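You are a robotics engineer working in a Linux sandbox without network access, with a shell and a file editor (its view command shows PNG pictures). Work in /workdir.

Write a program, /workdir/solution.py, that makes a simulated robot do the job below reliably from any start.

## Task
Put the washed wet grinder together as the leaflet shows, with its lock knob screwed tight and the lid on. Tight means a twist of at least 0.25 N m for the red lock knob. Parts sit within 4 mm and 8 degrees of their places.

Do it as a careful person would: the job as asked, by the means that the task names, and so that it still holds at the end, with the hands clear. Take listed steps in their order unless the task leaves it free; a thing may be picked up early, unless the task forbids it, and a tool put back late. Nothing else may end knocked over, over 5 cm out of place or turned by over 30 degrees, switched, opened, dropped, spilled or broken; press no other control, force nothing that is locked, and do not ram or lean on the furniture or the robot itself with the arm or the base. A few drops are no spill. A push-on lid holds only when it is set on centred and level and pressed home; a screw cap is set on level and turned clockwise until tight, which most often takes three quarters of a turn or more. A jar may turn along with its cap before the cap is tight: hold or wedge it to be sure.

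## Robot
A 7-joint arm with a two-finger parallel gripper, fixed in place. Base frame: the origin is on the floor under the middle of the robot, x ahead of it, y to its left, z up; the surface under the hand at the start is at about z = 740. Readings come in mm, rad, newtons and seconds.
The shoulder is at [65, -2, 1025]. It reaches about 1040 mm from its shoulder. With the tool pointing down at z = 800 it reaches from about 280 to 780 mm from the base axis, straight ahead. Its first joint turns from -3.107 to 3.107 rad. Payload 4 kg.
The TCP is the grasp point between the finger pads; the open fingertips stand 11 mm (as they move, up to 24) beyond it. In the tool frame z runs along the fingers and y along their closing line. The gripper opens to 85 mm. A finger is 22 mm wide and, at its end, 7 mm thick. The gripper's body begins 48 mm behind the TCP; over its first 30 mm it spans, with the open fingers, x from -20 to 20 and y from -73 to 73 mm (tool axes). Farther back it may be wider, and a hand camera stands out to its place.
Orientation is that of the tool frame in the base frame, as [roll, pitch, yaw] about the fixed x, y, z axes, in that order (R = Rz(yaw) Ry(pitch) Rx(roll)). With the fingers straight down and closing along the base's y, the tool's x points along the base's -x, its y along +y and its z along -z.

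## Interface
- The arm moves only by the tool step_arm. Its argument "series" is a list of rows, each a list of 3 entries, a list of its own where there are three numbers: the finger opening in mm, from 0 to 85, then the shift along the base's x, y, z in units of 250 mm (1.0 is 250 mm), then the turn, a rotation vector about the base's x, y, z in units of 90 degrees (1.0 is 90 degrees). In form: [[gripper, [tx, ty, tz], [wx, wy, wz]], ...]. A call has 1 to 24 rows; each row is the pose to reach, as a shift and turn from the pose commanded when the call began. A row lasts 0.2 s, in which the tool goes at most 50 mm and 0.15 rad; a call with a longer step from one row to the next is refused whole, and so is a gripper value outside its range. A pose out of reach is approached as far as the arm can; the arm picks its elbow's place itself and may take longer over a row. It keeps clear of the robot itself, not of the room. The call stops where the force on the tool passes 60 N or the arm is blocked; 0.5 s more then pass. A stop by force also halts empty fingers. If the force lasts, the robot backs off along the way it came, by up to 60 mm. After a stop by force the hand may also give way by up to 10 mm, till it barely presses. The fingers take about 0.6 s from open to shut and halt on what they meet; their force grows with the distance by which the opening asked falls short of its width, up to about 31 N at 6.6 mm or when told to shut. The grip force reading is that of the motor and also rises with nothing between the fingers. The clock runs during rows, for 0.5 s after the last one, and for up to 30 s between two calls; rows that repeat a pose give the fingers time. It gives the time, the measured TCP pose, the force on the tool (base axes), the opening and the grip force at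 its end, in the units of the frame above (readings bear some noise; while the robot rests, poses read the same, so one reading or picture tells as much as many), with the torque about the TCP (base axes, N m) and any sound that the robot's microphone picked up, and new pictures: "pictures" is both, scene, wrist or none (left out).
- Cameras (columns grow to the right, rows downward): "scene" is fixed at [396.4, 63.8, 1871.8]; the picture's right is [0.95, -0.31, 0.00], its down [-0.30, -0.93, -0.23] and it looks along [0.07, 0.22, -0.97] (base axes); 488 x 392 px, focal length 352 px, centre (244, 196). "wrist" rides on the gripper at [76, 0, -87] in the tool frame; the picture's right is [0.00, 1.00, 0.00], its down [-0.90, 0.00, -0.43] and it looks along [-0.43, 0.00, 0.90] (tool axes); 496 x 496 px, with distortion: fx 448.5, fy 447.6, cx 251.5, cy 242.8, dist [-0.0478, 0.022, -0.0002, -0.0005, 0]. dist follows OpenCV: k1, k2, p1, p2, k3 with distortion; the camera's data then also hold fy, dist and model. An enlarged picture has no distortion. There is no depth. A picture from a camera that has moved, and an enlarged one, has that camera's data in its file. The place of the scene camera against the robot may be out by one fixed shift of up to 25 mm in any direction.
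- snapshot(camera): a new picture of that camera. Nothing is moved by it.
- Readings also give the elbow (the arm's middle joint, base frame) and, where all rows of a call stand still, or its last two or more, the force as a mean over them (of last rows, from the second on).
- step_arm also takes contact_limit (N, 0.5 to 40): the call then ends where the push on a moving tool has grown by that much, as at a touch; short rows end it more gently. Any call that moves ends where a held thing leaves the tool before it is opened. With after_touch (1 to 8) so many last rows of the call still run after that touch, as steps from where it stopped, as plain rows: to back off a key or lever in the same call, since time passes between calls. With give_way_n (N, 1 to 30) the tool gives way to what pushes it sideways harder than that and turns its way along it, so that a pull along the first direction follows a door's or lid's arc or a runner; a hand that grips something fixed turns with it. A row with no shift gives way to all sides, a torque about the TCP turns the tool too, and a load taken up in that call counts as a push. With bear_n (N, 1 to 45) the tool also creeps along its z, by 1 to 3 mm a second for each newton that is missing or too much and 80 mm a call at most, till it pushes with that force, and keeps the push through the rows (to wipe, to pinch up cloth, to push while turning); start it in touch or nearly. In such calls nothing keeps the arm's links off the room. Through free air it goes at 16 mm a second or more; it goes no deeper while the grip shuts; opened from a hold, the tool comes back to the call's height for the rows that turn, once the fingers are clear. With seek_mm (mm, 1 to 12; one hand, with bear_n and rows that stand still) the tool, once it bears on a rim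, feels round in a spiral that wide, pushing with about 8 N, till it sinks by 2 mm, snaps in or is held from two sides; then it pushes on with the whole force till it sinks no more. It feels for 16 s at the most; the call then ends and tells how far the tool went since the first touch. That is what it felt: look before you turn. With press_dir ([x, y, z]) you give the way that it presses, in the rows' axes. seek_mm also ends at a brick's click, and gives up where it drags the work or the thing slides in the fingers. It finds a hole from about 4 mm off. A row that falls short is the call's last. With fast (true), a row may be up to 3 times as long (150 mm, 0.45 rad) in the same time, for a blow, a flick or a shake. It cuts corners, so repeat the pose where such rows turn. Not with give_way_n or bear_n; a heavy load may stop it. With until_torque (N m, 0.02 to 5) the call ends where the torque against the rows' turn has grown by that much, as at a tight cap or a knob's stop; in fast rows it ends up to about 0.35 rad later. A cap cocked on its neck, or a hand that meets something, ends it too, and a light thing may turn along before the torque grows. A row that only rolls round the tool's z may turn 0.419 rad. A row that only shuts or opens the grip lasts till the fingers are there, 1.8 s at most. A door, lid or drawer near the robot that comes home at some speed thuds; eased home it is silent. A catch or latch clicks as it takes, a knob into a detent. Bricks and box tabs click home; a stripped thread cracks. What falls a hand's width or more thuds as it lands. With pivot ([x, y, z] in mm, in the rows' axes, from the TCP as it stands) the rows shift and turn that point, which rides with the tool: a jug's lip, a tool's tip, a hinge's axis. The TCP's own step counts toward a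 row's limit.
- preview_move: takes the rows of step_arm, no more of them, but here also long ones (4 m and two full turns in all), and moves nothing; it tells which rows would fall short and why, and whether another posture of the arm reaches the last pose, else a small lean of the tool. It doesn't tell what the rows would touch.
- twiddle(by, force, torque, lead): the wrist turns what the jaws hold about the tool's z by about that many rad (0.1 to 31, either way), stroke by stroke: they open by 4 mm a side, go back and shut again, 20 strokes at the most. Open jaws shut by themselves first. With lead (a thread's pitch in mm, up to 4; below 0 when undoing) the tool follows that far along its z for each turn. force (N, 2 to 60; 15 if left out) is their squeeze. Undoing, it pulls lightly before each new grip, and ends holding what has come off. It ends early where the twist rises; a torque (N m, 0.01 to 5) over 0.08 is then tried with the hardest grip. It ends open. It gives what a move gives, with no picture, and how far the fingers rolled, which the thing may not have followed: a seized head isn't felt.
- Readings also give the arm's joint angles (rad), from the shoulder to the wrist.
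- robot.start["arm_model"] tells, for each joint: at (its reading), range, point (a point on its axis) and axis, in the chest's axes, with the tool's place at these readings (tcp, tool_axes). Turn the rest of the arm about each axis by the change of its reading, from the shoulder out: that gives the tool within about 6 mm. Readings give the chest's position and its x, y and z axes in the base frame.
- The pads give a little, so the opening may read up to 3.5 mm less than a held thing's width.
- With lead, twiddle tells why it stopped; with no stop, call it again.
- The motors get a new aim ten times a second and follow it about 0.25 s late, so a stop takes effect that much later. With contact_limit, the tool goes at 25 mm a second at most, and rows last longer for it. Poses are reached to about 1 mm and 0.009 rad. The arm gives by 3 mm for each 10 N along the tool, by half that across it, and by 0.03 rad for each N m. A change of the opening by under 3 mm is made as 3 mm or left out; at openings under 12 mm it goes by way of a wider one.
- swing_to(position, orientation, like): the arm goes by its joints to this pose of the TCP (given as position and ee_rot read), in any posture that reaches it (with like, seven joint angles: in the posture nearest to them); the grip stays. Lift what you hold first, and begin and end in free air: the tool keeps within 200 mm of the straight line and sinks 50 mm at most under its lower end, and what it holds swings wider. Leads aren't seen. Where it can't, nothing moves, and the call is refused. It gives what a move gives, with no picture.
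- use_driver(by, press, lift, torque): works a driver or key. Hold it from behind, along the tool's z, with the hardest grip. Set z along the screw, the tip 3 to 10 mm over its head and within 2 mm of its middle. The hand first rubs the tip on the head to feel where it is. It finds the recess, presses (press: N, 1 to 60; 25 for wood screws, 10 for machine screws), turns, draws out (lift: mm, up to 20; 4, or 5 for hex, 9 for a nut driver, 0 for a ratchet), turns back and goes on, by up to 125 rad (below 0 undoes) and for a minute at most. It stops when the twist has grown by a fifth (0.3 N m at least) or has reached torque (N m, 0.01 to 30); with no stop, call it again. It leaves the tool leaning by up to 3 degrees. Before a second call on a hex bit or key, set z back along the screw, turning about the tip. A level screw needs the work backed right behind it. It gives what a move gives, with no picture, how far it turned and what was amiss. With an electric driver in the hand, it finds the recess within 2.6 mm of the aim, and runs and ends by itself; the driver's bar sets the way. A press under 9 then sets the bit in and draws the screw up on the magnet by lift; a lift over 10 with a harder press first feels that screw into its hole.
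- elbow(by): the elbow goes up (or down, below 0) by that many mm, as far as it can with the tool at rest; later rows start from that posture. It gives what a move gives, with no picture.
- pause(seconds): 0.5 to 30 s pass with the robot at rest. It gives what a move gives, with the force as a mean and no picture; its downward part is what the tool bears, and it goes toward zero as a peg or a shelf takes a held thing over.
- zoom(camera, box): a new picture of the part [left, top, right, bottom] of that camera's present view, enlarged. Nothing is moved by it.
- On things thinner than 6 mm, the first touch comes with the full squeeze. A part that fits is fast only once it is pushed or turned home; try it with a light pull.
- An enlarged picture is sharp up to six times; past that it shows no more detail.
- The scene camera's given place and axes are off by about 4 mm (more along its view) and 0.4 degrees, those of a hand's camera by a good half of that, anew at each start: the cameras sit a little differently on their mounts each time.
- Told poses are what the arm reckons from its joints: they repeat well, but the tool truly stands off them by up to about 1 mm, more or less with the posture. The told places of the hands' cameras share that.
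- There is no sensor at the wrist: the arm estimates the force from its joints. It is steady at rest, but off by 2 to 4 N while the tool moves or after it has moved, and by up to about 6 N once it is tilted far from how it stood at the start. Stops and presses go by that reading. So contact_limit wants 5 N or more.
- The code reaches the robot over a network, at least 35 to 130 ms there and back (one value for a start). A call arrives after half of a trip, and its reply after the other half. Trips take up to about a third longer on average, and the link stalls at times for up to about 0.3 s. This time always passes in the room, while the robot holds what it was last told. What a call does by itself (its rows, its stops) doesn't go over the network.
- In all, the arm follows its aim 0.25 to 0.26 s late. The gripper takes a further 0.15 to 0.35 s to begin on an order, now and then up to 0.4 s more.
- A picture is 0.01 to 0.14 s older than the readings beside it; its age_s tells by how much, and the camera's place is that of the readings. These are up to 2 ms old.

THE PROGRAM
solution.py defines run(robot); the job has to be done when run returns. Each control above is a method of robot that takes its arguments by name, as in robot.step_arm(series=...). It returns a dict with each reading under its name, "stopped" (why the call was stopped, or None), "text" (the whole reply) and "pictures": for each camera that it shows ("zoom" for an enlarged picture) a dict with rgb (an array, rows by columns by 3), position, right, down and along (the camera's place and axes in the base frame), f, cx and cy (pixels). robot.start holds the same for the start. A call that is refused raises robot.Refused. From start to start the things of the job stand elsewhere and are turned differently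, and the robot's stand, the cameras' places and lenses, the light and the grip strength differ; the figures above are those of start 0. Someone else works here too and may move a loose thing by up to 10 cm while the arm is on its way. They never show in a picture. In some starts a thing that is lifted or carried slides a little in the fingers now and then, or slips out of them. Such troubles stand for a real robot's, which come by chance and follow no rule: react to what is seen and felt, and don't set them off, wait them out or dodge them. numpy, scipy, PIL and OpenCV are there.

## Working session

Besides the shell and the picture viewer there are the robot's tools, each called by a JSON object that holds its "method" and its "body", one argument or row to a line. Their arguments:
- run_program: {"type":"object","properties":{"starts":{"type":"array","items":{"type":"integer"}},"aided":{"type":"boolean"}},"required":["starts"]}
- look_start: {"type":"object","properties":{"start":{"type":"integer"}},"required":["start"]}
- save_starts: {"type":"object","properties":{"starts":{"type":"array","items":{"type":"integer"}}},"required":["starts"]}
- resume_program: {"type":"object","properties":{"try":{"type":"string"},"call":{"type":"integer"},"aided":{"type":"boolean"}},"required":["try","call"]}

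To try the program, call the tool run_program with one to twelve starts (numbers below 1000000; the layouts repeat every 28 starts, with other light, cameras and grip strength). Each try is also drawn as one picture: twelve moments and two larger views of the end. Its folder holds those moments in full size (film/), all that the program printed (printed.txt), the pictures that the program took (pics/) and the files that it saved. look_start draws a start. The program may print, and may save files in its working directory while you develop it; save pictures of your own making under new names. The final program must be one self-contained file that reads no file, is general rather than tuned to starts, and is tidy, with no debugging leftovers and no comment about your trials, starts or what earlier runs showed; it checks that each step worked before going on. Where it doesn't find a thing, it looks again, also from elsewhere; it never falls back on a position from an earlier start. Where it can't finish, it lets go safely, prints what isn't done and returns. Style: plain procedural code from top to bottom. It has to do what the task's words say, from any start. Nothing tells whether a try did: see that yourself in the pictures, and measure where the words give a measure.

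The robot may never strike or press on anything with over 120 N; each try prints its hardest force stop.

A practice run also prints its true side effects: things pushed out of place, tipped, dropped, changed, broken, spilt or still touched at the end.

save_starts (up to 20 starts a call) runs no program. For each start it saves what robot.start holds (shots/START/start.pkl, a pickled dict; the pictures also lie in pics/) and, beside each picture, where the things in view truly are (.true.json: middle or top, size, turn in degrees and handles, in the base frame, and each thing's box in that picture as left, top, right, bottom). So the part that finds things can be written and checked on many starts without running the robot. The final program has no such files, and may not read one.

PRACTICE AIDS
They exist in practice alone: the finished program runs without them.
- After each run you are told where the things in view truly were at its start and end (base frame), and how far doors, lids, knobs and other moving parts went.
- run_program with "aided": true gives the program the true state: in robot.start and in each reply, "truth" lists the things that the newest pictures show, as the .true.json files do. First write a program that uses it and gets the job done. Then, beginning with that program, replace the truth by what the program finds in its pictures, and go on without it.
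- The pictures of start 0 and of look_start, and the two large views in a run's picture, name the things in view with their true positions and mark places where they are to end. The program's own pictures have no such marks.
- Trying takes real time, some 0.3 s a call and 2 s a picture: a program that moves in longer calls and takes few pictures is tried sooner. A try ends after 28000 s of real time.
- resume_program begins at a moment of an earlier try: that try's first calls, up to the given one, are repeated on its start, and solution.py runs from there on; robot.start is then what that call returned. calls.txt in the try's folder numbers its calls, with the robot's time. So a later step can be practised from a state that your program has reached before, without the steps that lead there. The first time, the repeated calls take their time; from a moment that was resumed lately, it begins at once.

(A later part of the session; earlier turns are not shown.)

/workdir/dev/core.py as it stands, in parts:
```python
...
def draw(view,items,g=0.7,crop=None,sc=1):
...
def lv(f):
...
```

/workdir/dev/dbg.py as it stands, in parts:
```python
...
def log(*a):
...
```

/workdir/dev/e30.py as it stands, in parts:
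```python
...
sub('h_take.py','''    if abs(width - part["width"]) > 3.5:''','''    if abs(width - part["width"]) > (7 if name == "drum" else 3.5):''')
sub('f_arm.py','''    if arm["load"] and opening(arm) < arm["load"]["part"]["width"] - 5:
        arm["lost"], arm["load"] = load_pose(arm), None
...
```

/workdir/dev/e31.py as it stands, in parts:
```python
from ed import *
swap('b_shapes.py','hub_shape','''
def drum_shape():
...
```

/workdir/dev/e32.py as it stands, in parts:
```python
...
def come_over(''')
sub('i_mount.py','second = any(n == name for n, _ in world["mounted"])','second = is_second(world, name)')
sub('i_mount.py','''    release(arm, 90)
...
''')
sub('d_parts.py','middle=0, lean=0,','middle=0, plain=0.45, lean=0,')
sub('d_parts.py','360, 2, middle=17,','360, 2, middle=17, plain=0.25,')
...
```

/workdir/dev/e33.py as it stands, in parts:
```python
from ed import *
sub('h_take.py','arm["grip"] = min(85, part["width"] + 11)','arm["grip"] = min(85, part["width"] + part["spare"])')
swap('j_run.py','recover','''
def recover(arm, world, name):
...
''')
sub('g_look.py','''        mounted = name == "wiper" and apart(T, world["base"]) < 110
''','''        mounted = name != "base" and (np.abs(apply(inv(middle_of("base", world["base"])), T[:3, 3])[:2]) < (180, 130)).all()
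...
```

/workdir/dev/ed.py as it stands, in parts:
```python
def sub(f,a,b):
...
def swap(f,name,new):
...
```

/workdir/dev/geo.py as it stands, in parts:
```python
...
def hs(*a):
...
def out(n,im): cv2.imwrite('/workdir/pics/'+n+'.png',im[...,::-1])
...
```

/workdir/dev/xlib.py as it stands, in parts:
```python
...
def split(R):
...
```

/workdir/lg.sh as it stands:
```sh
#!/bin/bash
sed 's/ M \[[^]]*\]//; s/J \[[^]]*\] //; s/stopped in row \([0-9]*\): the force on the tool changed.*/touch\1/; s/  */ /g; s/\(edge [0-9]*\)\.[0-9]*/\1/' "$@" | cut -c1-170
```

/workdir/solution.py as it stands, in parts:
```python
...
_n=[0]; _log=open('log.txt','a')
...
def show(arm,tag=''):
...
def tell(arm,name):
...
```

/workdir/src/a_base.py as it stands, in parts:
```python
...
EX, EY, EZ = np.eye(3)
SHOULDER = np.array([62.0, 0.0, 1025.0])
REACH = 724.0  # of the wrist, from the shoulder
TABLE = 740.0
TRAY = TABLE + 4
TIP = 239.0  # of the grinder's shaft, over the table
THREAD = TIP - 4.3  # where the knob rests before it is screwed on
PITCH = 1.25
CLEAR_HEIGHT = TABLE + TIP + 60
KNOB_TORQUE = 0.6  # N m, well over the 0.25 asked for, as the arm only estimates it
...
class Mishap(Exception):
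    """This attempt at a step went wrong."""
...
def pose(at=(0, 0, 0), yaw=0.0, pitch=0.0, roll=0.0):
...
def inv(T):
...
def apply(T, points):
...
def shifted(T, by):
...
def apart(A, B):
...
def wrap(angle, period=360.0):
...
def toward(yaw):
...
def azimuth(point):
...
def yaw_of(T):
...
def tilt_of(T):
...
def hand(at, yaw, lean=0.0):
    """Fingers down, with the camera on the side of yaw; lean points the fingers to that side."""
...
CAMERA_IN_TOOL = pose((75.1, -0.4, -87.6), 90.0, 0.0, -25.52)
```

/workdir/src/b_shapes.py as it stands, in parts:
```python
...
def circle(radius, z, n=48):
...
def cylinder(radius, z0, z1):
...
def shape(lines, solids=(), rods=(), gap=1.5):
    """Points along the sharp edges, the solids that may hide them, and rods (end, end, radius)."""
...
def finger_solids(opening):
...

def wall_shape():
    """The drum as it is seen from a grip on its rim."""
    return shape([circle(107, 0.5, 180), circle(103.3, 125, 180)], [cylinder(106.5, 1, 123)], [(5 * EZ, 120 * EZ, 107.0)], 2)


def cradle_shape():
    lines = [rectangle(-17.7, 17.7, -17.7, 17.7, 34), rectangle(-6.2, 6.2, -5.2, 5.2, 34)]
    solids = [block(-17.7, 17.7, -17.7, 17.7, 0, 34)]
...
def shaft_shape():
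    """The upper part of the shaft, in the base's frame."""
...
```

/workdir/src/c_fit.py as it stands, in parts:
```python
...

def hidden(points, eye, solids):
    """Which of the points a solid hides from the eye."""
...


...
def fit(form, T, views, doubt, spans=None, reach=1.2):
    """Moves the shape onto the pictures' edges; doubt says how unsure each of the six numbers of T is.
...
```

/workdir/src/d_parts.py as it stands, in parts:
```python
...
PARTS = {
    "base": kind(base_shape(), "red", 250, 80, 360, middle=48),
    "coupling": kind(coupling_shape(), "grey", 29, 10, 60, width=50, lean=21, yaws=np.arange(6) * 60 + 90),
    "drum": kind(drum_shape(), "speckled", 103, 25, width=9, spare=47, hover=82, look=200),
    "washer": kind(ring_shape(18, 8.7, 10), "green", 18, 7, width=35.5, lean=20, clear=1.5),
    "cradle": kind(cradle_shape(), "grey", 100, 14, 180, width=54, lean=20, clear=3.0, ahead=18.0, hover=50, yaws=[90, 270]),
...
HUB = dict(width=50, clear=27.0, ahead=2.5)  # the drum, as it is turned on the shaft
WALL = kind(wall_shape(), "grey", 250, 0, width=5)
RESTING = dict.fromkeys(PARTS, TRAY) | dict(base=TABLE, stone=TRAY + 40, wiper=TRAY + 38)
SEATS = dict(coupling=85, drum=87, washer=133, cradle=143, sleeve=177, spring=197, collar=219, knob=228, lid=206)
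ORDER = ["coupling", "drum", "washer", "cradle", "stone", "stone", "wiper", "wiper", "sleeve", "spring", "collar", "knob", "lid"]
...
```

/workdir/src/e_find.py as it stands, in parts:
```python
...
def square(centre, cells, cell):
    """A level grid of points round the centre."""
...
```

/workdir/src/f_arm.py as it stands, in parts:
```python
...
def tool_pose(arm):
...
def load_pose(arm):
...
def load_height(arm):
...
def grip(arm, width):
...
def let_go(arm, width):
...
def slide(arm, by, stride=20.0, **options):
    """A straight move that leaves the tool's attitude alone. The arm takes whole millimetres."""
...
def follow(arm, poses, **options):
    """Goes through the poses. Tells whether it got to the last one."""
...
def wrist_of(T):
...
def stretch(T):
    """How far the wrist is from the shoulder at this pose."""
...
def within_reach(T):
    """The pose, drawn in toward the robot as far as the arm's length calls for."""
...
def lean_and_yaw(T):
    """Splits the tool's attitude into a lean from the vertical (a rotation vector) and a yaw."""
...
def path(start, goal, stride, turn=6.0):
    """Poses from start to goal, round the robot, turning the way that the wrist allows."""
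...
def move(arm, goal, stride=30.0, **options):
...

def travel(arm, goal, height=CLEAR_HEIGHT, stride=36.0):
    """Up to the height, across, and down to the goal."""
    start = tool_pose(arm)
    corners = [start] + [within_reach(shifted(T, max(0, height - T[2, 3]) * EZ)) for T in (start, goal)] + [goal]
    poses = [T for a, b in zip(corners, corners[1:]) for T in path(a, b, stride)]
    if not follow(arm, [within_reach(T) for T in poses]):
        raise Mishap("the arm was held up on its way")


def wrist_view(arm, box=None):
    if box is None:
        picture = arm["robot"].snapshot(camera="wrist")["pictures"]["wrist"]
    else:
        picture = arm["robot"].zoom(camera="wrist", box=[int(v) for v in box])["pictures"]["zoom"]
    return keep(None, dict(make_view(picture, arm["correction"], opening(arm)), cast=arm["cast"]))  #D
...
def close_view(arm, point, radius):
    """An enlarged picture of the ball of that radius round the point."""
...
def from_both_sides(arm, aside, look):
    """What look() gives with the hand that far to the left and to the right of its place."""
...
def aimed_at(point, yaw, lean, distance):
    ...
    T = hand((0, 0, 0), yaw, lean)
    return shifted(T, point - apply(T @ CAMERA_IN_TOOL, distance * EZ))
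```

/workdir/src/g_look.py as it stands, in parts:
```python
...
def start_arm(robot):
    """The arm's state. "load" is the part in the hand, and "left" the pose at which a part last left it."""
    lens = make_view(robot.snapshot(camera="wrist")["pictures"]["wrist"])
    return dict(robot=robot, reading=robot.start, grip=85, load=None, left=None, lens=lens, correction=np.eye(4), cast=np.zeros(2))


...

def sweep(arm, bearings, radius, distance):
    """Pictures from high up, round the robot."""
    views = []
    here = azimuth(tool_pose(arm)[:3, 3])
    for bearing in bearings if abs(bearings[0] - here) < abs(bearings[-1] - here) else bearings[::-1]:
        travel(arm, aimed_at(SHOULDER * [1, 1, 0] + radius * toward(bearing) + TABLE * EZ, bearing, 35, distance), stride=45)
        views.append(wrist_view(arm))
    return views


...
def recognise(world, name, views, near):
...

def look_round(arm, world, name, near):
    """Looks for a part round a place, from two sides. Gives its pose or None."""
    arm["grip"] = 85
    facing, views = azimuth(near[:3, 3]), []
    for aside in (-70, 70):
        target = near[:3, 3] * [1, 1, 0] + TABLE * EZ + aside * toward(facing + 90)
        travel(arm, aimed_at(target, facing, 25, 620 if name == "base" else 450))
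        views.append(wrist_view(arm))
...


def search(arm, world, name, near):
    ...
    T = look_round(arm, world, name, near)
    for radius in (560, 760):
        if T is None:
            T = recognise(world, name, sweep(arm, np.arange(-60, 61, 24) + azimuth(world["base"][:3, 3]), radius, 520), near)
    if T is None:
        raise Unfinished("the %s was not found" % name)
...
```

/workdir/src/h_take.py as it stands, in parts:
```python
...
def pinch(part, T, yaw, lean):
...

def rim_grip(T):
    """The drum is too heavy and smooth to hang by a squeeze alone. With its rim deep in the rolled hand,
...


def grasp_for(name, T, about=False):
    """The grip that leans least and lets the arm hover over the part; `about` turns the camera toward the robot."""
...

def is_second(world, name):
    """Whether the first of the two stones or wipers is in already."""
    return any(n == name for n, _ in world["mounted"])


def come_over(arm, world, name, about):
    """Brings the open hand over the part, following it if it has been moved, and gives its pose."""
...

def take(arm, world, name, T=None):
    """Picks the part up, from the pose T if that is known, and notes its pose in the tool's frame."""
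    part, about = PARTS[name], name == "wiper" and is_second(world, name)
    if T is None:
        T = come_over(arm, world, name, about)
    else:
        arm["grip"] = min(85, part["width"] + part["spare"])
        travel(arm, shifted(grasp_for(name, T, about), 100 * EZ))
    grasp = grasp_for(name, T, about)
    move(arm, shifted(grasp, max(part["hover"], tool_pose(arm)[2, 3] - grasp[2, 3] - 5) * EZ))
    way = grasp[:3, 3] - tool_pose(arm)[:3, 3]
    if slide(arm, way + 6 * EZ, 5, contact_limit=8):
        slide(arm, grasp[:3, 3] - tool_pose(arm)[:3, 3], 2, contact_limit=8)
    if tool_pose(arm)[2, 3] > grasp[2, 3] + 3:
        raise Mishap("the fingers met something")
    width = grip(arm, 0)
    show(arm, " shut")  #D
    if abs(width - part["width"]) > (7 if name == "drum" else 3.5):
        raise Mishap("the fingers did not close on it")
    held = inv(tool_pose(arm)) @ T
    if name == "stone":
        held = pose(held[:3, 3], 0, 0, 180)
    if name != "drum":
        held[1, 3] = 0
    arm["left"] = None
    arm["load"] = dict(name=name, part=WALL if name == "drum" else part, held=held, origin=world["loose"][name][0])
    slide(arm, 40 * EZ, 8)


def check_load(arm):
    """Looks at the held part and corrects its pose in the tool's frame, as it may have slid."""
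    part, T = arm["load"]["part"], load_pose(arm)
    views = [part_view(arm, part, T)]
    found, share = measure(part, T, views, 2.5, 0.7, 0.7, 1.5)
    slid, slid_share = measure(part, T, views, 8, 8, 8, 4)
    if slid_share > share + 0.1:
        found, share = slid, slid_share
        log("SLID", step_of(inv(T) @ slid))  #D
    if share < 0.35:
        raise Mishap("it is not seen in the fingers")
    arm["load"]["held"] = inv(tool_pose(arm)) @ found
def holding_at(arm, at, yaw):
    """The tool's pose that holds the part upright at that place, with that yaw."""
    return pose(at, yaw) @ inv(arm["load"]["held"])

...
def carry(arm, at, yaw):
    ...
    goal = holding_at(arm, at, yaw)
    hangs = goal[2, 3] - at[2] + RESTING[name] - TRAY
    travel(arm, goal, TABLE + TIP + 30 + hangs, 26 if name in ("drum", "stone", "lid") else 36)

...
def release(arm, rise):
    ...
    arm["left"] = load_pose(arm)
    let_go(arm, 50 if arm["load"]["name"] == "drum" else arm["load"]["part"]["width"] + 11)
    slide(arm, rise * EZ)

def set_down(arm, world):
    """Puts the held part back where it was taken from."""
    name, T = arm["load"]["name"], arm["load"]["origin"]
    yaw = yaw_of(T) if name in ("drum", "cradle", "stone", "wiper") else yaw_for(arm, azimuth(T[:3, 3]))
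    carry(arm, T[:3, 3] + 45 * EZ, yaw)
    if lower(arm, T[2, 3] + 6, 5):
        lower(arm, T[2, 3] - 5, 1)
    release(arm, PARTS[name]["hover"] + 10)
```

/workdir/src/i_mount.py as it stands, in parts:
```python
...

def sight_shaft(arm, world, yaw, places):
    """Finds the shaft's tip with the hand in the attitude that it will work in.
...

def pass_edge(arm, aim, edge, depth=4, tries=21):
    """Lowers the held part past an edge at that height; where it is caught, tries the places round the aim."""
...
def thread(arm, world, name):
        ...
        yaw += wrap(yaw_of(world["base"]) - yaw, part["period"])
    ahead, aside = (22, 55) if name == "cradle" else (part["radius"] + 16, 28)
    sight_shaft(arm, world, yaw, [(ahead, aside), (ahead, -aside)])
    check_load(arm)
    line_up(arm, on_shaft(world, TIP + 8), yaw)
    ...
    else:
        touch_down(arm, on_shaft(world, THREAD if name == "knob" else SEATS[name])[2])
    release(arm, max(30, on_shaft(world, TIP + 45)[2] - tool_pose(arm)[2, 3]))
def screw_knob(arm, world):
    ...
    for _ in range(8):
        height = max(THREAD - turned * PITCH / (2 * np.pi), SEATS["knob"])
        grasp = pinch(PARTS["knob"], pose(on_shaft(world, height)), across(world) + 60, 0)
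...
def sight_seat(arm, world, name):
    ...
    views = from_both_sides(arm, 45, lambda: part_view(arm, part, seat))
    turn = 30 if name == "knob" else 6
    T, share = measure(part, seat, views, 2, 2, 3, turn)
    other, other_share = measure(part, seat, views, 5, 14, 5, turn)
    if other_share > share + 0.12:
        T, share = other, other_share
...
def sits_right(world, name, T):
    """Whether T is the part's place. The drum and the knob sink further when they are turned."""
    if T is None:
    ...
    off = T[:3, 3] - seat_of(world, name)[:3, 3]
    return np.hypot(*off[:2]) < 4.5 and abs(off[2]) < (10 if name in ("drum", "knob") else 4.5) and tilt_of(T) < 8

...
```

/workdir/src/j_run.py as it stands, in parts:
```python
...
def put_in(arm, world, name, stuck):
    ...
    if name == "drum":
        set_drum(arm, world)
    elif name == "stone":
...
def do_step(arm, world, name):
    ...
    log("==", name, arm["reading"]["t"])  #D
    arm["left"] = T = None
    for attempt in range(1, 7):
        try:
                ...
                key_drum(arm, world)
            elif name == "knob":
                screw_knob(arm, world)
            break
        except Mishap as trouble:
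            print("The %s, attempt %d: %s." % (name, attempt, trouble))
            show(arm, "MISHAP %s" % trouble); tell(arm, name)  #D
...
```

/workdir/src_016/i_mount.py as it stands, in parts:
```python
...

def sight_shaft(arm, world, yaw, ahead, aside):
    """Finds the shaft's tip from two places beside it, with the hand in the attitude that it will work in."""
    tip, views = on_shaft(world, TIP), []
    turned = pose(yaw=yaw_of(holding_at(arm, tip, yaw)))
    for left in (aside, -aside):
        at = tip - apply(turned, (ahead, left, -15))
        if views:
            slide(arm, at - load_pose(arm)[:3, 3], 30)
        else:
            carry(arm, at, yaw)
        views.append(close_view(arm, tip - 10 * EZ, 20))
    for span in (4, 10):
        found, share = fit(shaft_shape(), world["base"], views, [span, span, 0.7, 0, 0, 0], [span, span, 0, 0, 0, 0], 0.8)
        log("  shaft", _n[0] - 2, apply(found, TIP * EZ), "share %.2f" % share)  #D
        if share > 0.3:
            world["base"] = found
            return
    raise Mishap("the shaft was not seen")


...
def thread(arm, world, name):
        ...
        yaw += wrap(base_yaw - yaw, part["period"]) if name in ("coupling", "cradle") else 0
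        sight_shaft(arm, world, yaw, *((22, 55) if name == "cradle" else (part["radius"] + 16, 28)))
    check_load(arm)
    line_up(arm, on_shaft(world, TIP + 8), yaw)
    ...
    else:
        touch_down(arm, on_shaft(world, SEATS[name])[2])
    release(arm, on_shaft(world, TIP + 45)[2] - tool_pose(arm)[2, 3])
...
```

```bash
cd /workdir && echo "-- 9"; ./lg.sh runs/026_start9/log.txt | sed -n '/== washer/,$p' | awk '/CAUGHT/{n++; if(n>2) next} {print}' | cut -c1-135 | head -26; echo "-- 113"; ./lg.sh runs/026_start113/log.txt | sed -n '/== washer/,/== cradle/p' | cut -c1-135 | head -9;  ./lg.sh runs/026_start113/log.txt | sed -n '/== knob/,$p' | cut -c1-135| head -16; echo "-- 112"; ./lg.sh runs/026_start112/log.txt | sed -n '/== knob/,$p' | grep "CHECK\|low"| cut -c1-135; grep -h "CHECK knob" runs/026_start11[45]/log.txt
```

```text
-- 9
== washer 182.7
 cand washer [544.9 70.3 744. ] -0 1.81 -0.02
 fit 22 [544.5 70.3 743.6] yaw -0.0 tilt 0.0 share 0.95 moved [-0.3 -0.1 -0.3 -0. 0. 0. ]
 shut t196 [536.6, 69.1, 770.0] F [-1.9, -1.6, 1.9] g 36.0 38.5 j3/7 [ -2. -50.] 
 shaft 23 [344.6 466.1 978.6] share 0.47
 fit 25 [299.3 471.5 993.7] yaw 19.8 tilt 0.5 share 0.88 moved [ 0.1 0.3 0.1 -0.1 -0.1 -0. ]
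 fit 25 [299.3 471.5 993.8] yaw 19.8 tilt 1.0 share 0.88 moved [ 0.2 0.2 0.1 -0.7 -0.4 -0. ]
 CAUGHT 979 [0 0] [0.3 0.1] z 978.3 [-0.8, -2.1, 1.9]
 CAUGHT 979 [1 0] [0.3 0.1] z 978.2 [-0.6, -1.2, 1.2]
MISHAP it would not go in t311 [334.3, 462.9, 996.0] F [-1.0, -5.0, -1.6] g 35.5 38.0 j3/7 [-42. -65.] 
TRUE washer ([339.0, 466.0, 977.0], -39.0, 63)
 shaft 26 [343.3 469.2 978.4] share 0.51
 fit 28 [301.8 473.2 994.8] yaw 19.9 tilt 0.1 share 0.56 moved [-0.2 -1.5 0.1 -0. 0.1 0. ]
 fit 28 [307.8 478.3 995.6] yaw 19.9 tilt 2.7 share 0.57 moved [ 7.2 1.2 0.8 0.8 2.8 -0. ]
MISHAP it would not go in t407 [339.1, 468.2, 931.5] F [-1.9, -0.2, -1.1] g 35.2 35.6 j3/7 [-34. -71.] 
TRUE washer ([344.0, 472.0, 912.0], -51.0, 80)
 low 755.7 t414 [537.2, 70.1, 781.9] F [-2.2, -2.4, 0.6] g 34.7 34.9 j3/7 [ -3. -35.] touch8
BASE None
MOVED washer [544.5 70.3] None
TRUE washer ([544.0, 76.0, 761.0], -80.0, 90)
SEARCH washer [544.5 70.3 743.6]
MISS [ -5.9 -86.1 -5.2 6.3 0. -8.5] 0
MISHAP the arm was held up on its way t453 [-83.4, 439.7, 1137.7] F [0.4, -0.5, -0.7] g 85.1 0.0 j3/7 [35. -5.] 
TRUE washer ([544.0, 76.0, 761.0], -80.0, 90)
MOVED washer [544.5 70.3] None
TRUE washer ([544.0, 76.0, 761.0], -80.0, 90)
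-- 113
== washer 173.7
 cand washer [543.8 -0.7 744.4] 0 1.83 -0.02
 fit 23 [544.8 -2.7 744.3] yaw 0.0 tilt 0.0 share 0.03 moved [ 1. -2. 0. 0. 0. 0.]
 cand washer [560.8 67.9 744.4] 0 1.84 -0.24
MOVED washer [543.8 -0.7] [560.8 67.9]
TRUE washer ([561.0, 69.0, 749.0], -45.0, 0)
 cand washer [560.7 68. 744.4] -0 1.82 -0.00
 fit 26 [561.1 68.4 744.5] yaw -0.0 tilt 0.1 share 0.95 moved [ 0.5 0.5 0.2 -0. 0.1 0. ]
MISHAP the fingers met something t193 [553.6, 67.8, 780.3] F [0.2, 1.2, 2.2] g 50.5 0.2 j3/7 [ -4. -31.] touch6
== knob 606.5
 cand knob [801.4 60.9 744.1] 15 1.90 -0.04
 fit 89 [802. 61.4 744.2] yaw 15.1 tilt 0.1 share 0.95 moved [ 0.8 0.4 0.3 -0. 0. 0.1]
 shut t622 [800.2, 60.1, 777.0] F [-0.9, 0.5, -0.5] g 43.5 32.9 j3/7 [-26. 4.] 
STOP t628 [584.3, 242.9, 1042.8] F [1.1, -1.3, -0.2] g 32.8 0.0 j3/7 [-34. -15.] stopped in row 15: the held thing left the tool; the c
MISHAP it slipped out of the fingers t628 [584.3, 242.9, 1042.8] F [1.1, -1.3, -0.2] g 32.8 0.0 j3/7 [-34. -15.] stopped in row 15: the
TRUE knob ([617.0, 214.0, 762.0], -28.0, 46)
SEARCH knob [ 586.6 243.9 1010. ]
MISS [ -1.5 -47.4 -1. 3.5 -0.2 -4.5] 0
MISHAP the arm was held up on its way t654 [-80.7, 440.1, 1138.4] F [-0.8, 0.6, -2.0] g 85.2 0.0 j3/7 [28. -3.] 
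TRUE knob ([618.0, 214.0, 762.0], -30.0, 46)
SEARCH knob [ 586.6 243.9 1010. ]
MISS [-193.3 435.9 -50.8 -24.3 -5.8 43.8] 3
MISHAP the arm was held up on its way t660 [156.2, 482.9, 1147.3] F [-0.1, 0.1, 0.0] g 85.2 0.0 j3/7 [60. 9.] 
TRUE knob ([618.0, 214.0, 762.0], -30.0, 46)
SEARCH knob [ 586.6 243.9 1010. ]
-- 112
 low 974.5 t618 [396.8, 473.8, 1007.8] F [1.5, 2.6, 6.5] g 43.5 30.8 j3/7 [-26. -34.] 
CHECK knob share 0.34 [ 0.9 1.4 -0.1 -1.1 1.2 1.1] colour 0.83
CHECK knob share 0.37 [ 0.9 -0.4 0.5 0.5 0.5 -14.5] colour 0.89
CHECK knob share 0.37 [-0.9 -1.3 0.8 0.5 -1. 10.4] colour 0.89
CHECK knob share 0.34 [-0.1  1.4 -0.6 -1.2  1.1 23.4] colour 0.68
CHECK knob share 0.44 [ 0.6  1.  14.2 -0.2 -1.7 -1. ] colour 0.79
CHECK knob share 0.37 [ -1.1  -0.3   0.6   1.5  -1.1 -20.4] colour 0.85
CHECK knob share 0.35 [ -1.3   0.5  -0.   -1.8  -0.4 -13. ] colour 0.84
CHECK knob share 0.50 [ -0.9  -0.9   1.3  -0.8  -2.3 -30. ] colour 0.85
CHECK knob share 0.35 [ 0.3  0.7  0.3 -0.7  0.9 -0.7] colour 0.74
CHECK knob share 0.36 [-1.3 -1.6  0.4  0.6 -0.3 -6.6] colour 0.79
CHECK knob share 0.39 [-1.3 -1.9  1.7  0.4 -1.6 -6.7] colour 0.78
```

```bash
cd /workdir/dev && grep -h "shaft" ../runs/026_start9/log.txt; cat > t16.py <<'E'
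from core import *
V=[lv('../runs/026_start9/v%03d'%k) for k in (23,24)]
A=pose((338,460.5,739.5)); B=pose((344.6,466.1,739.6))
out('a',hs(*[draw(v,[(shaft_shape(),A),(shaft_shape(),B)],0.8) for v in V]))
for P in (A,pose((339,461.5,739.5)),B): 
    T,s=fit(shaft_shape(),P,V,[2,2,.7,0,0,0],[2,2,0,0,0,0],0.8); print(T[:3,3],s)
E
python t16.py; cd ..; grep -h " shaft" runs/02[156]*/log.txt | awk '{print $NF}' | sort -n | awk '{a[NR]=$1} END{print NR, a[1],a[2],a[3],a[5],a[8],a[int(NR*.25)],a[int(NR/2)],a[NR]}'
```

```text
  shaft 9 [339.5 460.2 978.7] share 0.67
  shaft 16 [341.5 462.8 978.6] share 0.57
  shaft 23 [344.6 466.1 978.6] share 0.47
  shaft 26 [343.3 469.2 978.4] share 0.51
[338.84 459.91 739.38] 0.7140857
[338.84 459.92 739.38] 0.708217
[342.92 467.96 739.48] 0.43457404
101 0.33 0.42 0.46 0.47 0.50 0.69 0.72 0.82
```

View /workdir/pics/a.png

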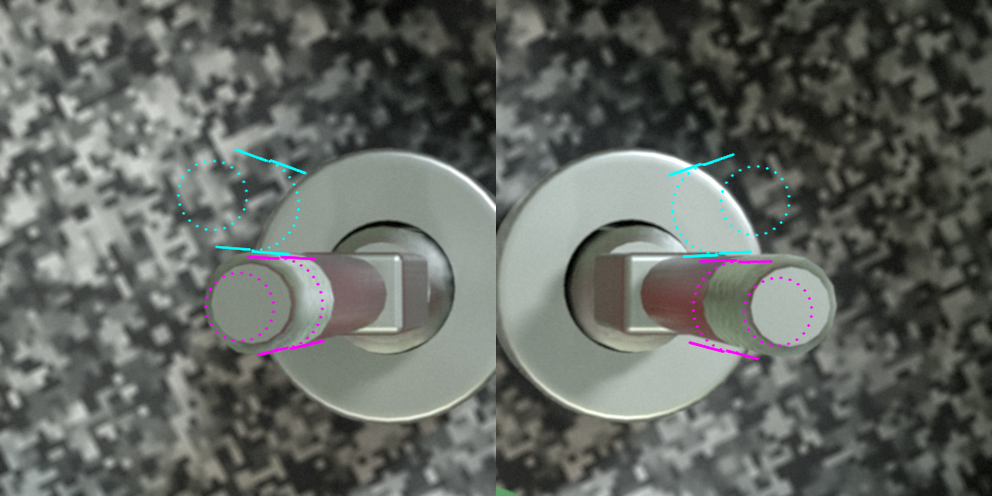

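```bash
cd /workdir/dev && cat > t17.py <<'E'
from core import *
import re
from multiprocessing import Pool
def one(d):
    o=[]; name=''; first=None
    for l in open(d+'/log.txt'):
        if l.startswith('=='): name=l.split()[1]
        m=re.match(r'\s+shaft (\d+) \[(.*?)\] share (.*)',l)
        if m and name!='drum':
            k=int(m.group(1)); P=np.array(m.group(2).split(),float); V=[lv(d+'/v%03d'%j) for j in (k,k+1)]
            first=P if first is None else first
            prior=pose(first-TIP*EZ)
            F=[fit(shaft_shape(),shifted(prior,p),V,[2,2,.7,0,0,0],[2,2,0,0,0,0],0.8) for p in square(np.zeros(3),2,4).reshape(-1,3)]
            T,s=max(F,key=lambda f:f[1]); far=[f[1] for f in F if apart(f[0],T)>2.5]
            o.append('%s %.1f %.2f/%.2f'%(name[:2],apart(T,prior),s,max(far)))
    return d.split('start')[1]+': '+' | '.join(o)
for s in Pool(2).map(one,sorted(glob.glob('../runs/026*'))+['../runs/025_start107','../runs/021_start1','../runs/021_start108','../runs/021_start17']): print(s)
E
python t17.py
```

```text
105: co 0.0 0.69/0.43
109: co 0.0 0.68/0.44
111: co 0.1 0.66/0.46
112: co 0.0 0.78/0.48 | wa 3.4 0.73/0.65 | cr 2.5 0.69/0.62 | sl 0.5 0.70/0.55 | sp 0.1 0.70/0.54 | co 0.4 0.81/0.64 | kn 0.4 0.51/0.38
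113: co 0.0 0.74/0.48 | wa 0.1 0.75/0.62 | cr 0.2 0.69/0.65 | sl 1.0 0.72/0.56 | sp 0.1 0.75/0.51 | co 0.2 0.76/0.57
114: co 0.0 0.79/0.41 | wa 0.3 0.80/0.70 | cr 0.2 0.73/0.67 | sl 0.2 0.75/0.53 | sp 0.3 0.73/0.47 | co 0.3 0.73/0.58 | kn 6.2 0.36/0.35
115: co 0.1 0.71/0.43 | wa 0.6 0.78/0.66 | cr 2.2 0.68/0.64 | sl 0.4 0.72/0.58 | sp 0.8 0.69/0.46 | co 0.7 0.73/0.58 | kn 0.6 0.59/0.41
9: co 0.1 0.68/0.45 | wa 0.7 0.71/0.59 | wa 1.0 0.66/0.63
107: co 0.0 0.79/0.49 | wa 0.5 0.74/0.69 | cr 2.0 0.74/0.71 | sl 0.5 0.77/0.65 | sp 0.7 0.75/0.58 | co 0.5 0.79/0.66 | kn 0.6 0.56/0.43
1: co 0.1 0.72/0.46 | wa 0.1 0.75/0.72 | cr 0.1 0.75/0.61 | sl 0.2 0.71/0.59 | sp 0.4 0.68/0.50 | co 0.3 0.72/0.63 | kn 0.6 0.49/0.33
108: co 0.0 0.76/0.45 | wa 0.3 0.73/0.69 | cr 2.4 0.75/0.70 | sl 0.9 0.71/0.64 | sp 0.5 0.70/0.50 | co 0.3 0.74/0.65 | kn 0.3 0.47/0.39
17: co 0.1 0.78/0.45 | wa 0.4 0.77/0.64 | cr 0.4 0.70/0.68 | sl 0.2 0.71/0.58 | sp 0.3 0.79/0.50 | co 0.3 0.81/0.60 | kn 0.4 0.52/0.33
```

```bash
cd /workdir && cp -r src src_026 && cd dev && cat > e34.py <<'E'
from ed import *
sub('a_base.py','''THREAD = TIP - 4.3  # where the knob rests before it is screwed on
PITCH = 1.25
''','''PITCH = 1.25  # of its thread
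THREAD = 6.7  # how far the knob goes down on it
MOUTH = 13.0  # of the drum's bore, over the drum's foot
''')
sub('d_parts.py','knob=228,','knob=234.7,')
swap('b_shapes.py','wall_shape','''
def wall_shape():
    """The drum as it is seen from a grip on its rim. Its frame lies in the mouth of the bore, with x away from the grip."""
    foot, rim = -MOUTH, 125 - MOUTH
    return shape([circle(107, foot + 0.5, 180), circle(103.3, rim, 180)], [cylinder(106.5, foot + 1, rim - 2)],
                 [((foot + 5) * EZ, (rim - 5) * EZ, 107.0)], 2)
''')
sub('d_parts.py','width=9, spare=47, hover=82, look=200','width=6, spare=38, hover=88, look=200')
sub('d_parts.py','250, 0, width=5)','250, 0, width=6)')
swap('f_arm.py','travel','''
def travel(arm, goal, height=CLEAR_HEIGHT, stride=36.0):
    """Up to the height, across, and down to the goal. If the arm falls short, it tries again with its elbow raised."""
    for _ in range(2):
        start = tool_pose(arm)
        corners = [start] + [within_reach(shifted(T, max(0, height - T[2, 3]) * EZ)) for T in (start, goal)] + [goal]
        if follow(arm, [within_reach(T) for a, b in zip(corners, corners[1:]) for T in path(a, b, stride)]):
            return
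        if "force" in str(arm["reading"]["stopped"]):
            break
        arm["reading"] = arm["robot"].elbow(by=200)
        show(arm, "ELBOW")  #D
    raise Mishap("the arm was held up on its way")
''')
sub('f_arm.py','''    return shifted(T, point - apply(T @ CAMERA_IN_TOOL, distance * EZ))
''','''    return shifted(T, point - apply(T @ CAMERA_IN_TOOL, distance * EZ))


def overview(arm, point, distance):
    """A picture of the table round the point, taken with the wrist at an easy distance from the shoulder."""
    poses = [aimed_at(np.r_[point[:2], TABLE], azimuth(point), lean, distance) for lean in range(5, 36, 5)]
    travel(arm, min(poses, key=lambda T: abs(np.hypot(*(wrist_of(T) - SHOULDER)[:2]) - 370)), stride=45)
    return wrist_view(arm)
''')
swap('g_look.py','sweep','''
def sweep(arm, bearings, radius, distance):
    """Pictures from high up, round the robot."""
    here = azimuth(tool_pose(arm)[:3, 3])
    bearings = np.unique(np.clip(bearings, -100, 100))
    if abs(bearings[0] - here) > abs(bearings[-1] - here):
        bearings = bearings[::-1]
    return [overview(arm, SHOULDER + radius * toward(bearing), distance) for bearing in bearings]
''')
swap('g_look.py','look_round','''
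def look_round(arm, world, name, near):
    """Looks for a part round a place, from two sides. Gives its pose or None."""
    arm["grip"], left = 85, toward(azimuth(near[:3, 3]) + 90)
    views = [overview(arm, near[:3, 3] + aside * left, 620 if name == "base" else 450) for aside in (-70, 70)]
    return recognise(world, name, views, near)
''')
sub('g_look.py','''    for radius in (560, 760):
        if T is None:
            T = recognise(world, name, sweep(arm, np.arange(-60, 61, 24) + azimuth(world["base"][:3, 3]), radius, 520), near)
''','''    for radius in (540, 760):
        if T is None:
            T = recognise(world, name, sweep(arm, np.arange(-60, 49, 21) + azimuth(world["base"][:3, 3]), radius, 520), near)
''')
swap('h_take.py','rim_grip','''
def rim_grip(T, tilt=0.0):
    """The tool's pose deep on the left of the drum's rim, with the drum tipped by `tilt` over its foot on the right.

    The wet drum is too heavy to hang by a squeeze alone. Held so, its own weight wedges the wall between one
    fingertip and the other finger's knuckle, and the tilt keeps that wedge from forcing the fingers apart.
    """
    foot = pose(T[:3, 3], azimuth(T[:3, 3]) - 90) @ pose((107, 0, -min(tilt, 4)), 0, tilt)
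    return foot @ pose((-212, 8, 80.5), 0, -1) @ hand((0, 0, 0), 90, 10)
''')
swap('h_take.py','grasp_for','''
def grasp_at(part, T, yaw):
    """The grip with that yaw which leans least and lets the arm hover over the part."""
    for lean in np.arange(part["lean"], 46):
        if part is PARTS["stone"]:
            grasp = pose(T[:3, 3], yaw, 0, lean * np.sign(wrap(azimuth(T[:3, 3]) - yaw))) @ pinch(part, np.eye(4), 0, 0)
        else:
            grasp = pinch(part, T, yaw, lean)
        if max(stretch(grasp), stretch(shifted(grasp, part["hover"] * EZ))) < REACH - 4:
            break
    return grasp


def crowding(world, name, grasp):
    """How many points of the open hand lie within the other loose parts at this pose."""
    width = min(85, PARTS[name]["width"] + PARTS[name]["spare"]) + 2
    points = np.mgrid[-21:22:6, -75:76:3, -70:26:5].reshape(3, -1).T
    points = apply(grasp, points[inside(points, finger_solids(width), 2)])
    return sum(inside(apply(inv(T), points), PARTS[n]["form"]["solids"], 1).sum()
               for n, poses in world["loose"].items() for T in poses[n == name:] if n != "base" and apart(T, grasp) < 200)


def grasp_for(arm, world, name, T):
    """The grip on the part that keeps clear of its neighbours, has not failed before, and is easiest on the arm."""
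    part, facing = PARTS[name], azimuth(T[:3, 3])
    if name == "drum":
        return rim_grip(T)
    if name == "wiper" and is_second(world, name):
        # It goes in the other way round, so it is taken with the camera toward the robot.
        return pinch(dict(part, ahead=-part["ahead"]), T, yaw_of(T) + 180, 0)

    def cost(yaw):
        grasp = grasp_at(part, T, yaw)
        failed = sum(abs(wrap(yaw - other, 180)) < 25 for other in arm["blocked"])
        return abs(wrap(yaw - facing)) + 100 * failed + 20 * crowding(world, name, grasp) + 50 * max(0, stretch(grasp) - REACH)

    yaws = facing + np.arange(-90, 91, 15) if part["yaws"] is None else yaw_of(T) + np.array(part["yaws"])
    return grasp_at(part, T, min(yaws, key=cost))
''')
swap('h_take.py','is_second','')
sub('h_take.py','def grasp_at(','''def is_second(world, name):
    """Whether the first of the two stones or wipers is in already."""
    return any(n == name for n, _ in world["mounted"])


def grasp_at(''')
sub('c_fit.py','def hidden(','''def inside(points, solids, margin):
    return np.any([(points @ solid[:, :3].T <= solid[:, 3] + margin).all(1) for solid in solids], 0)


def hidden(''')
swap('h_take.py','come_over','''
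def come_over(arm, world, name):
    """Brings the open hand over the part, following it if it has been moved. Gives its pose and the grip on it."""
    part, loose = PARTS[name], world["loose"][name]

    def over(T, height):
        grasp = grasp_for(arm, world, name, T)
        return shifted(grasp, np.r_[(T - grasp)[:2, 3] * (name == "drum"), height])

    if not loose:
        loose.append(search(arm, world, name, world["base"]))
    for _ in range(6):
        T = loose[0]
        arm["grip"] = min(85, part["width"] + part["spare"])
        look = over(T, part["look"])
        nearby = apart(tool_pose(arm), look) < 150 and apart(look, world["base"]) > 330
        travel(arm, look, look[2, 3] if nearby else CLEAR_HEIGHT)
        views = from_both_sides(arm, 70, lambda: wrist_view(arm)) if name == "wiper" else [wrist_view(arm)]
        seen = recognise(world, name, views, T)
        if seen is None or apart(seen, T) > 9: log("MOVED", name, T[:2, 3], None if seen is None else seen[:2, 3]); tell(arm, name)  #D
        loose[0] = search(arm, world, name, T) if seen is None else seen
        if seen is None or apart(seen, T) > 25 or (part["period"] and abs(wrap(yaw_of(seen) - yaw_of(T), part["period"])) > 25):
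            continue
        T = pose(np.r_[seen[:2, 3], T[2, 3]], yaw_of(seen))
        if abs(wrap(yaw_of(over(T, 0)) - yaw_of(look))) > 10:
            move(arm, within_reach(over(T, part["look"])))
        if not move(arm, over(T, part["hover"]), 10, contact_limit=10):
            raise Mishap("something is in the way")
        found, share = measure(part, T, [part_view(arm, part, T)], 4, 0.5, 0.3, 4)
        if share > 0.45:
            loose[0] = pose(found[:3, 3], yaw_of(found))
            return loose[0], loose[0] @ inv(T) @ grasp_for(arm, world, name, T)
    raise Mishap("it could not be made out")
''')
swap('h_take.py','take','''
def take(arm, world, name, T=None):
    """Picks the part up, from the pose T if that is known, and notes its pose in the tool's frame."""
    part = PARTS[name]
    if T is None:
        T, grasp = come_over(arm, world, name)
    else:
        arm["grip"], grasp = min(85, part["width"] + part["spare"]), grasp_for(arm, world, name, T)
        travel(arm, shifted(grasp, 100 * EZ))
    move(arm, shifted(grasp, max(part["hover"], tool_pose(arm)[2, 3] - grasp[2, 3] - 5) * EZ))
    if slide(arm, grasp[:3, 3] + 6 * EZ - tool_pose(arm)[:3, 3], 5, contact_limit=8):
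        slide(arm, grasp[:3, 3] - tool_pose(arm)[:3, 3], 2, contact_limit=8)
    if tool_pose(arm)[2, 3] > grasp[2, 3] + (5 if name == "drum" else 3):
        arm["blocked"].append(yaw_of(grasp))
        raise Mishap("the fingers met something")
    width = grip(arm, 0)
    show(arm, " shut")  #D
    if abs(width - part["width"]) > (4.5 if name == "drum" else 3.5):
        raise Mishap("the fingers did not close on it")
    held = inv(tool_pose(arm)) @ T
    if name == "stone":
        held = pose(held[:3, 3], 0, 0, 180)
    held[1, 3] = 0
    arm["left"], arm["load"] = None, dict(name=name, part=part, held=held, hang=0, origin=world["loose"][name][0])
    if name == "drum":
        lift_drum(arm, T)
    else:
        slide(arm, 40 * EZ, 8)


def lift_drum(arm, T):
    """Tips the drum over its foot, which bears it meanwhile, and lifts it briskly at that tilt."""
    mouth = pose(T[:3, 3] + MOUTH * EZ, azimuth(T[:3, 3]) - 90)
    start, tipped = tool_pose(arm), [rim_grip(T, tilt) for tilt in np.arange(2.5, 33, 2.5)]
    sagged = pose(start[:3, 3], yaw_of(mouth), 2.5) @ inv(pose(start[:3, 3], yaw_of(mouth))) @ mouth
    arm["load"].update(part=WALL, held=inv(start) @ sagged, hang=27)
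    follow(arm, tipped)
    show(arm, " tipped")  #D
    move(arm, shifted(rim_grip(T, 26), 60 * EZ), 12)
    show(arm, " lifted"); tell(arm, "drum")  #D
    if arm["reading"]["wrist_force"][2] > -9:
        raise Mishap("its weight is not felt")
''')
sub('h_take.py','''    """The tool's pose that holds the part upright at that place, with that yaw."""
    return pose(at, yaw) @ inv(arm["load"]["held"])''','''    """The tool's pose that holds the part at that place with that yaw: upright, or at the tilt that it has to hang at."""
    return pose(at, yaw, arm["load"]["hang"]) @ inv(arm["load"]["held"])''')
sub('h_take.py','''    hangs = goal[2, 3] - at[2] + RESTING[name] - TRAY
''','''    hangs = goal[2, 3] - at[2] + RESTING[name] - TRAY + 1.8 * arm["load"]["hang"]
''')
swap('h_take.py','set_down','''
def set_down(arm, world):
    """Puts the held part back where it was taken from."""
    name, T = arm["load"]["name"], arm["load"]["origin"]
    if name == "drum":
        arm["load"]["hang"] = 27
        carry(arm, T[:3, 3] + 110 * EZ, azimuth(T[:3, 3]) - 90)
        move(arm, rim_grip(T, 25), 5, contact_limit=25)
        follow(arm, [rim_grip(T, tilt) for tilt in np.arange(22.5, -1, -2.5)], contact_limit=30)
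    else:
        carry(arm, T[:3, 3] + 45 * EZ, yaw_of(T) if name in ("cradle", "stone", "wiper") else yaw_for(arm, azimuth(T[:3, 3])))
        if lower(arm, T[2, 3] + 6, 5):
            lower(arm, T[2, 3] - 5, 1)
    release(arm, PARTS[name]["hover"] + 10)
''')
sub('h_take.py','let_go(arm, 50 if arm["load"]["name"] == "drum" else','let_go(arm, 40 if arm["load"]["name"] == "drum" else')
swap('i_mount.py','sight_shaft','''
def sight_shaft(arm, world, yaw, ahead, aside):
    """Finds the shaft's tip with the hand in the attitude that it will work in, from `ahead` mm short of it and both sides.

    The bare base is the best background; once the drum is on, the pictures only fine-tune what is known.
    """
    tip = on_shaft(world, TIP)
    facing = toward(lean_and_yaw(holding_at(arm, tip, yaw))[1])
    carry(arm, tip - ahead * facing + 15 * EZ, yaw)
    views = from_both_sides(arm, aside, lambda: close_view(arm, tip - 10 * EZ, 20))
    for span in (1.5,) if world["mounted"] else (4, 10):
        found, share = fit(shaft_shape(), world["base"], views, [span, span, 0.7, 0, 0, 0], [span, span, 0, 0, 0, 0], 0.8)
        log("  shaft", _n[0] - 2, apply(found, TIP * EZ), "share %.2f" % share)  #D
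        if share > 0.55:
            world["base"] = found
            return
    if not world["mounted"]:
        raise Mishap("the shaft was not seen")
''')
sub('i_mount.py','''    ahead, aside = (22, 55) if name == "cradle" else (part["radius"] + 16, 28)
    sight_shaft(arm, world, yaw, [(ahead, aside), (ahead, -aside)])
''','''    sight_shaft(arm, world, yaw, *((22, 55) if name == "cradle" else (part["radius"] + 16, 28)))
''')
sub('i_mount.py','depth=4, tries=21','depth=4, tries=13')
sub('i_mount.py','on_shaft(world, THREAD if name == "knob" else SEATS[name])[2]','on_shaft(world, SEATS[name])[2]')
sub('i_mount.py','height = max(THREAD - turned * PITCH / (2 * np.pi), SEATS["knob"])','height = SEATS["knob"] - min(THREAD, turned * PITCH / (2 * np.pi))')
swap('i_mount.py','set_drum','''
def enter_bore(arm, world, yaw):
    """Lowers the tilted drum over the shaft's tip and rights it on the way, as the shaft begins to steady it."""
    for aside in [0 * EX] + [radius * toward(angle) for radius in (3, 6) for angle in range(0, 360, 90)]:
        way = []
        for depth in range(-12, 57, 4):
            arm["load"]["hang"] = tilt = np.interp(depth, [4, 30, 56], [15, 8, 1])
            lead = np.clip(depth, 10, 32) / 2 * np.tan(np.radians(tilt)) * toward(yaw)
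            way.append(holding_at(arm, on_shaft(world, TIP - depth) + aside * (depth < 24) - lead, yaw))
        move(arm, way[0], 10)
        if follow(arm, way, contact_limit=13) or load_height(arm) < on_shaft(world, TIP - 20)[2]:
            arm["load"]["hang"] = 0
            return line_up(arm, on_shaft(world, TIP - 57), yaw)
        log("  CAUGHT tip", aside[:2], "z %.1f" % load_height(arm), arm["reading"]["wrist_force"]); tell(arm, "drum")  #D
    raise Mishap("it would not go over the shaft")


def set_drum(arm, world):
    origin = arm["load"]["origin"]
    yaw = across(world) - 90
    yaw += wrap(yaw_of(world["base"]) - yaw_of(origin) + azimuth(origin[:3, 3]) - 90 - yaw, 60)
    if arm["load"]["hang"] < 15:
        slide(arm, (on_shaft(world, TIP + 30)[2] - load_height(arm)) * EZ, 8)
    arm["load"]["hang"] = 27
    carry(arm, on_shaft(world, TIP + 60), yaw)
    arm["load"]["hang"] = 16
    move(arm, holding_at(arm, on_shaft(world, TIP + 35), yaw), 6)
    check_load(arm)
    show(arm, " over %s %.1f" % (apply(load_pose(arm), 49.5 * EZ), tilt_of(load_pose(arm)))); tell(arm, "drum")  #D
    enter_bore(arm, world, yaw)
    show(arm, " in %s %.1f" % (apply(load_pose(arm), 49.5 * EZ), tilt_of(load_pose(arm)))); tell(arm, "drum")  #D
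    pass_edge(arm, on_shaft(world, 0), on_shaft(world, 142)[2], 12)
    touch_down(arm, on_shaft(world, SEATS["drum"] + MOUTH)[2])
    tell(arm, "drum")  #D
    release(arm, 90)
''')
sub('i_mount.py','''    turn = 30 if name == "knob" else 6
    T, share = measure(part, seat, views, 2, 2, 3, turn)
    other, other_share = measure(part, seat, views, 5, 14, 5, turn)
''','''    if name == "knob":
        seat = pose(seat[:3, 3], yaw_of(arm["left"]))
    T, share = measure(part, seat, views, 2, 2, 3, 6)
    other, other_share = measure(part, seat, views, 5, 14, 5, 6)
''')
sub('i_mount.py','The drum and the knob sink further when they are turned.','The drum may yet have to sink over the coupling.')
sub('i_mount.py','10 if name in ("drum", "knob") else 4.5','10 if name == "drum" else 4.5')
sub('j_run.py','''    arm["left"] = T = None
''','''    arm["left"], arm["blocked"], T = None, [], None
''')
sub('g_look.py','''    """The arm's state. "load" is the part in the hand, and "left" the pose at which a part last left it."""''','''    """The arm's state. load: the part in the hand; left: the pose at which it left the hand; blocked: yaws of failed grips."""''')
sub('g_look.py','return dict(robot=robot, reading=robot.start, grip=85, load=None, left=None, lens=lens, correction=np.eye(4), cast=np.zeros(2))','return dict(robot=robot, reading=robot.start, grip=85, load=None, left=None, blocked=[],\n                lens=lens, correction=np.eye(4), cast=np.zeros(2))')
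E
python e34.py && cd .. && cat > dev/stop_drum.py <<'E'
ORDER=ORDER[:3]
E
./mk.sh dev/stop_drum.py && python -c "
import ast;ast.parse(open('solution.py').read())"; grep -n "THREAD" src/*.py | cut -c1-120
```

```text
src/a_base.py:17:THREAD = 6.7  # how far the knob goes down on it
src/i_mount.py:146:        height = SEATS["knob"] - min(THREAD, turned * PITCH / (2 * np.pi))
```

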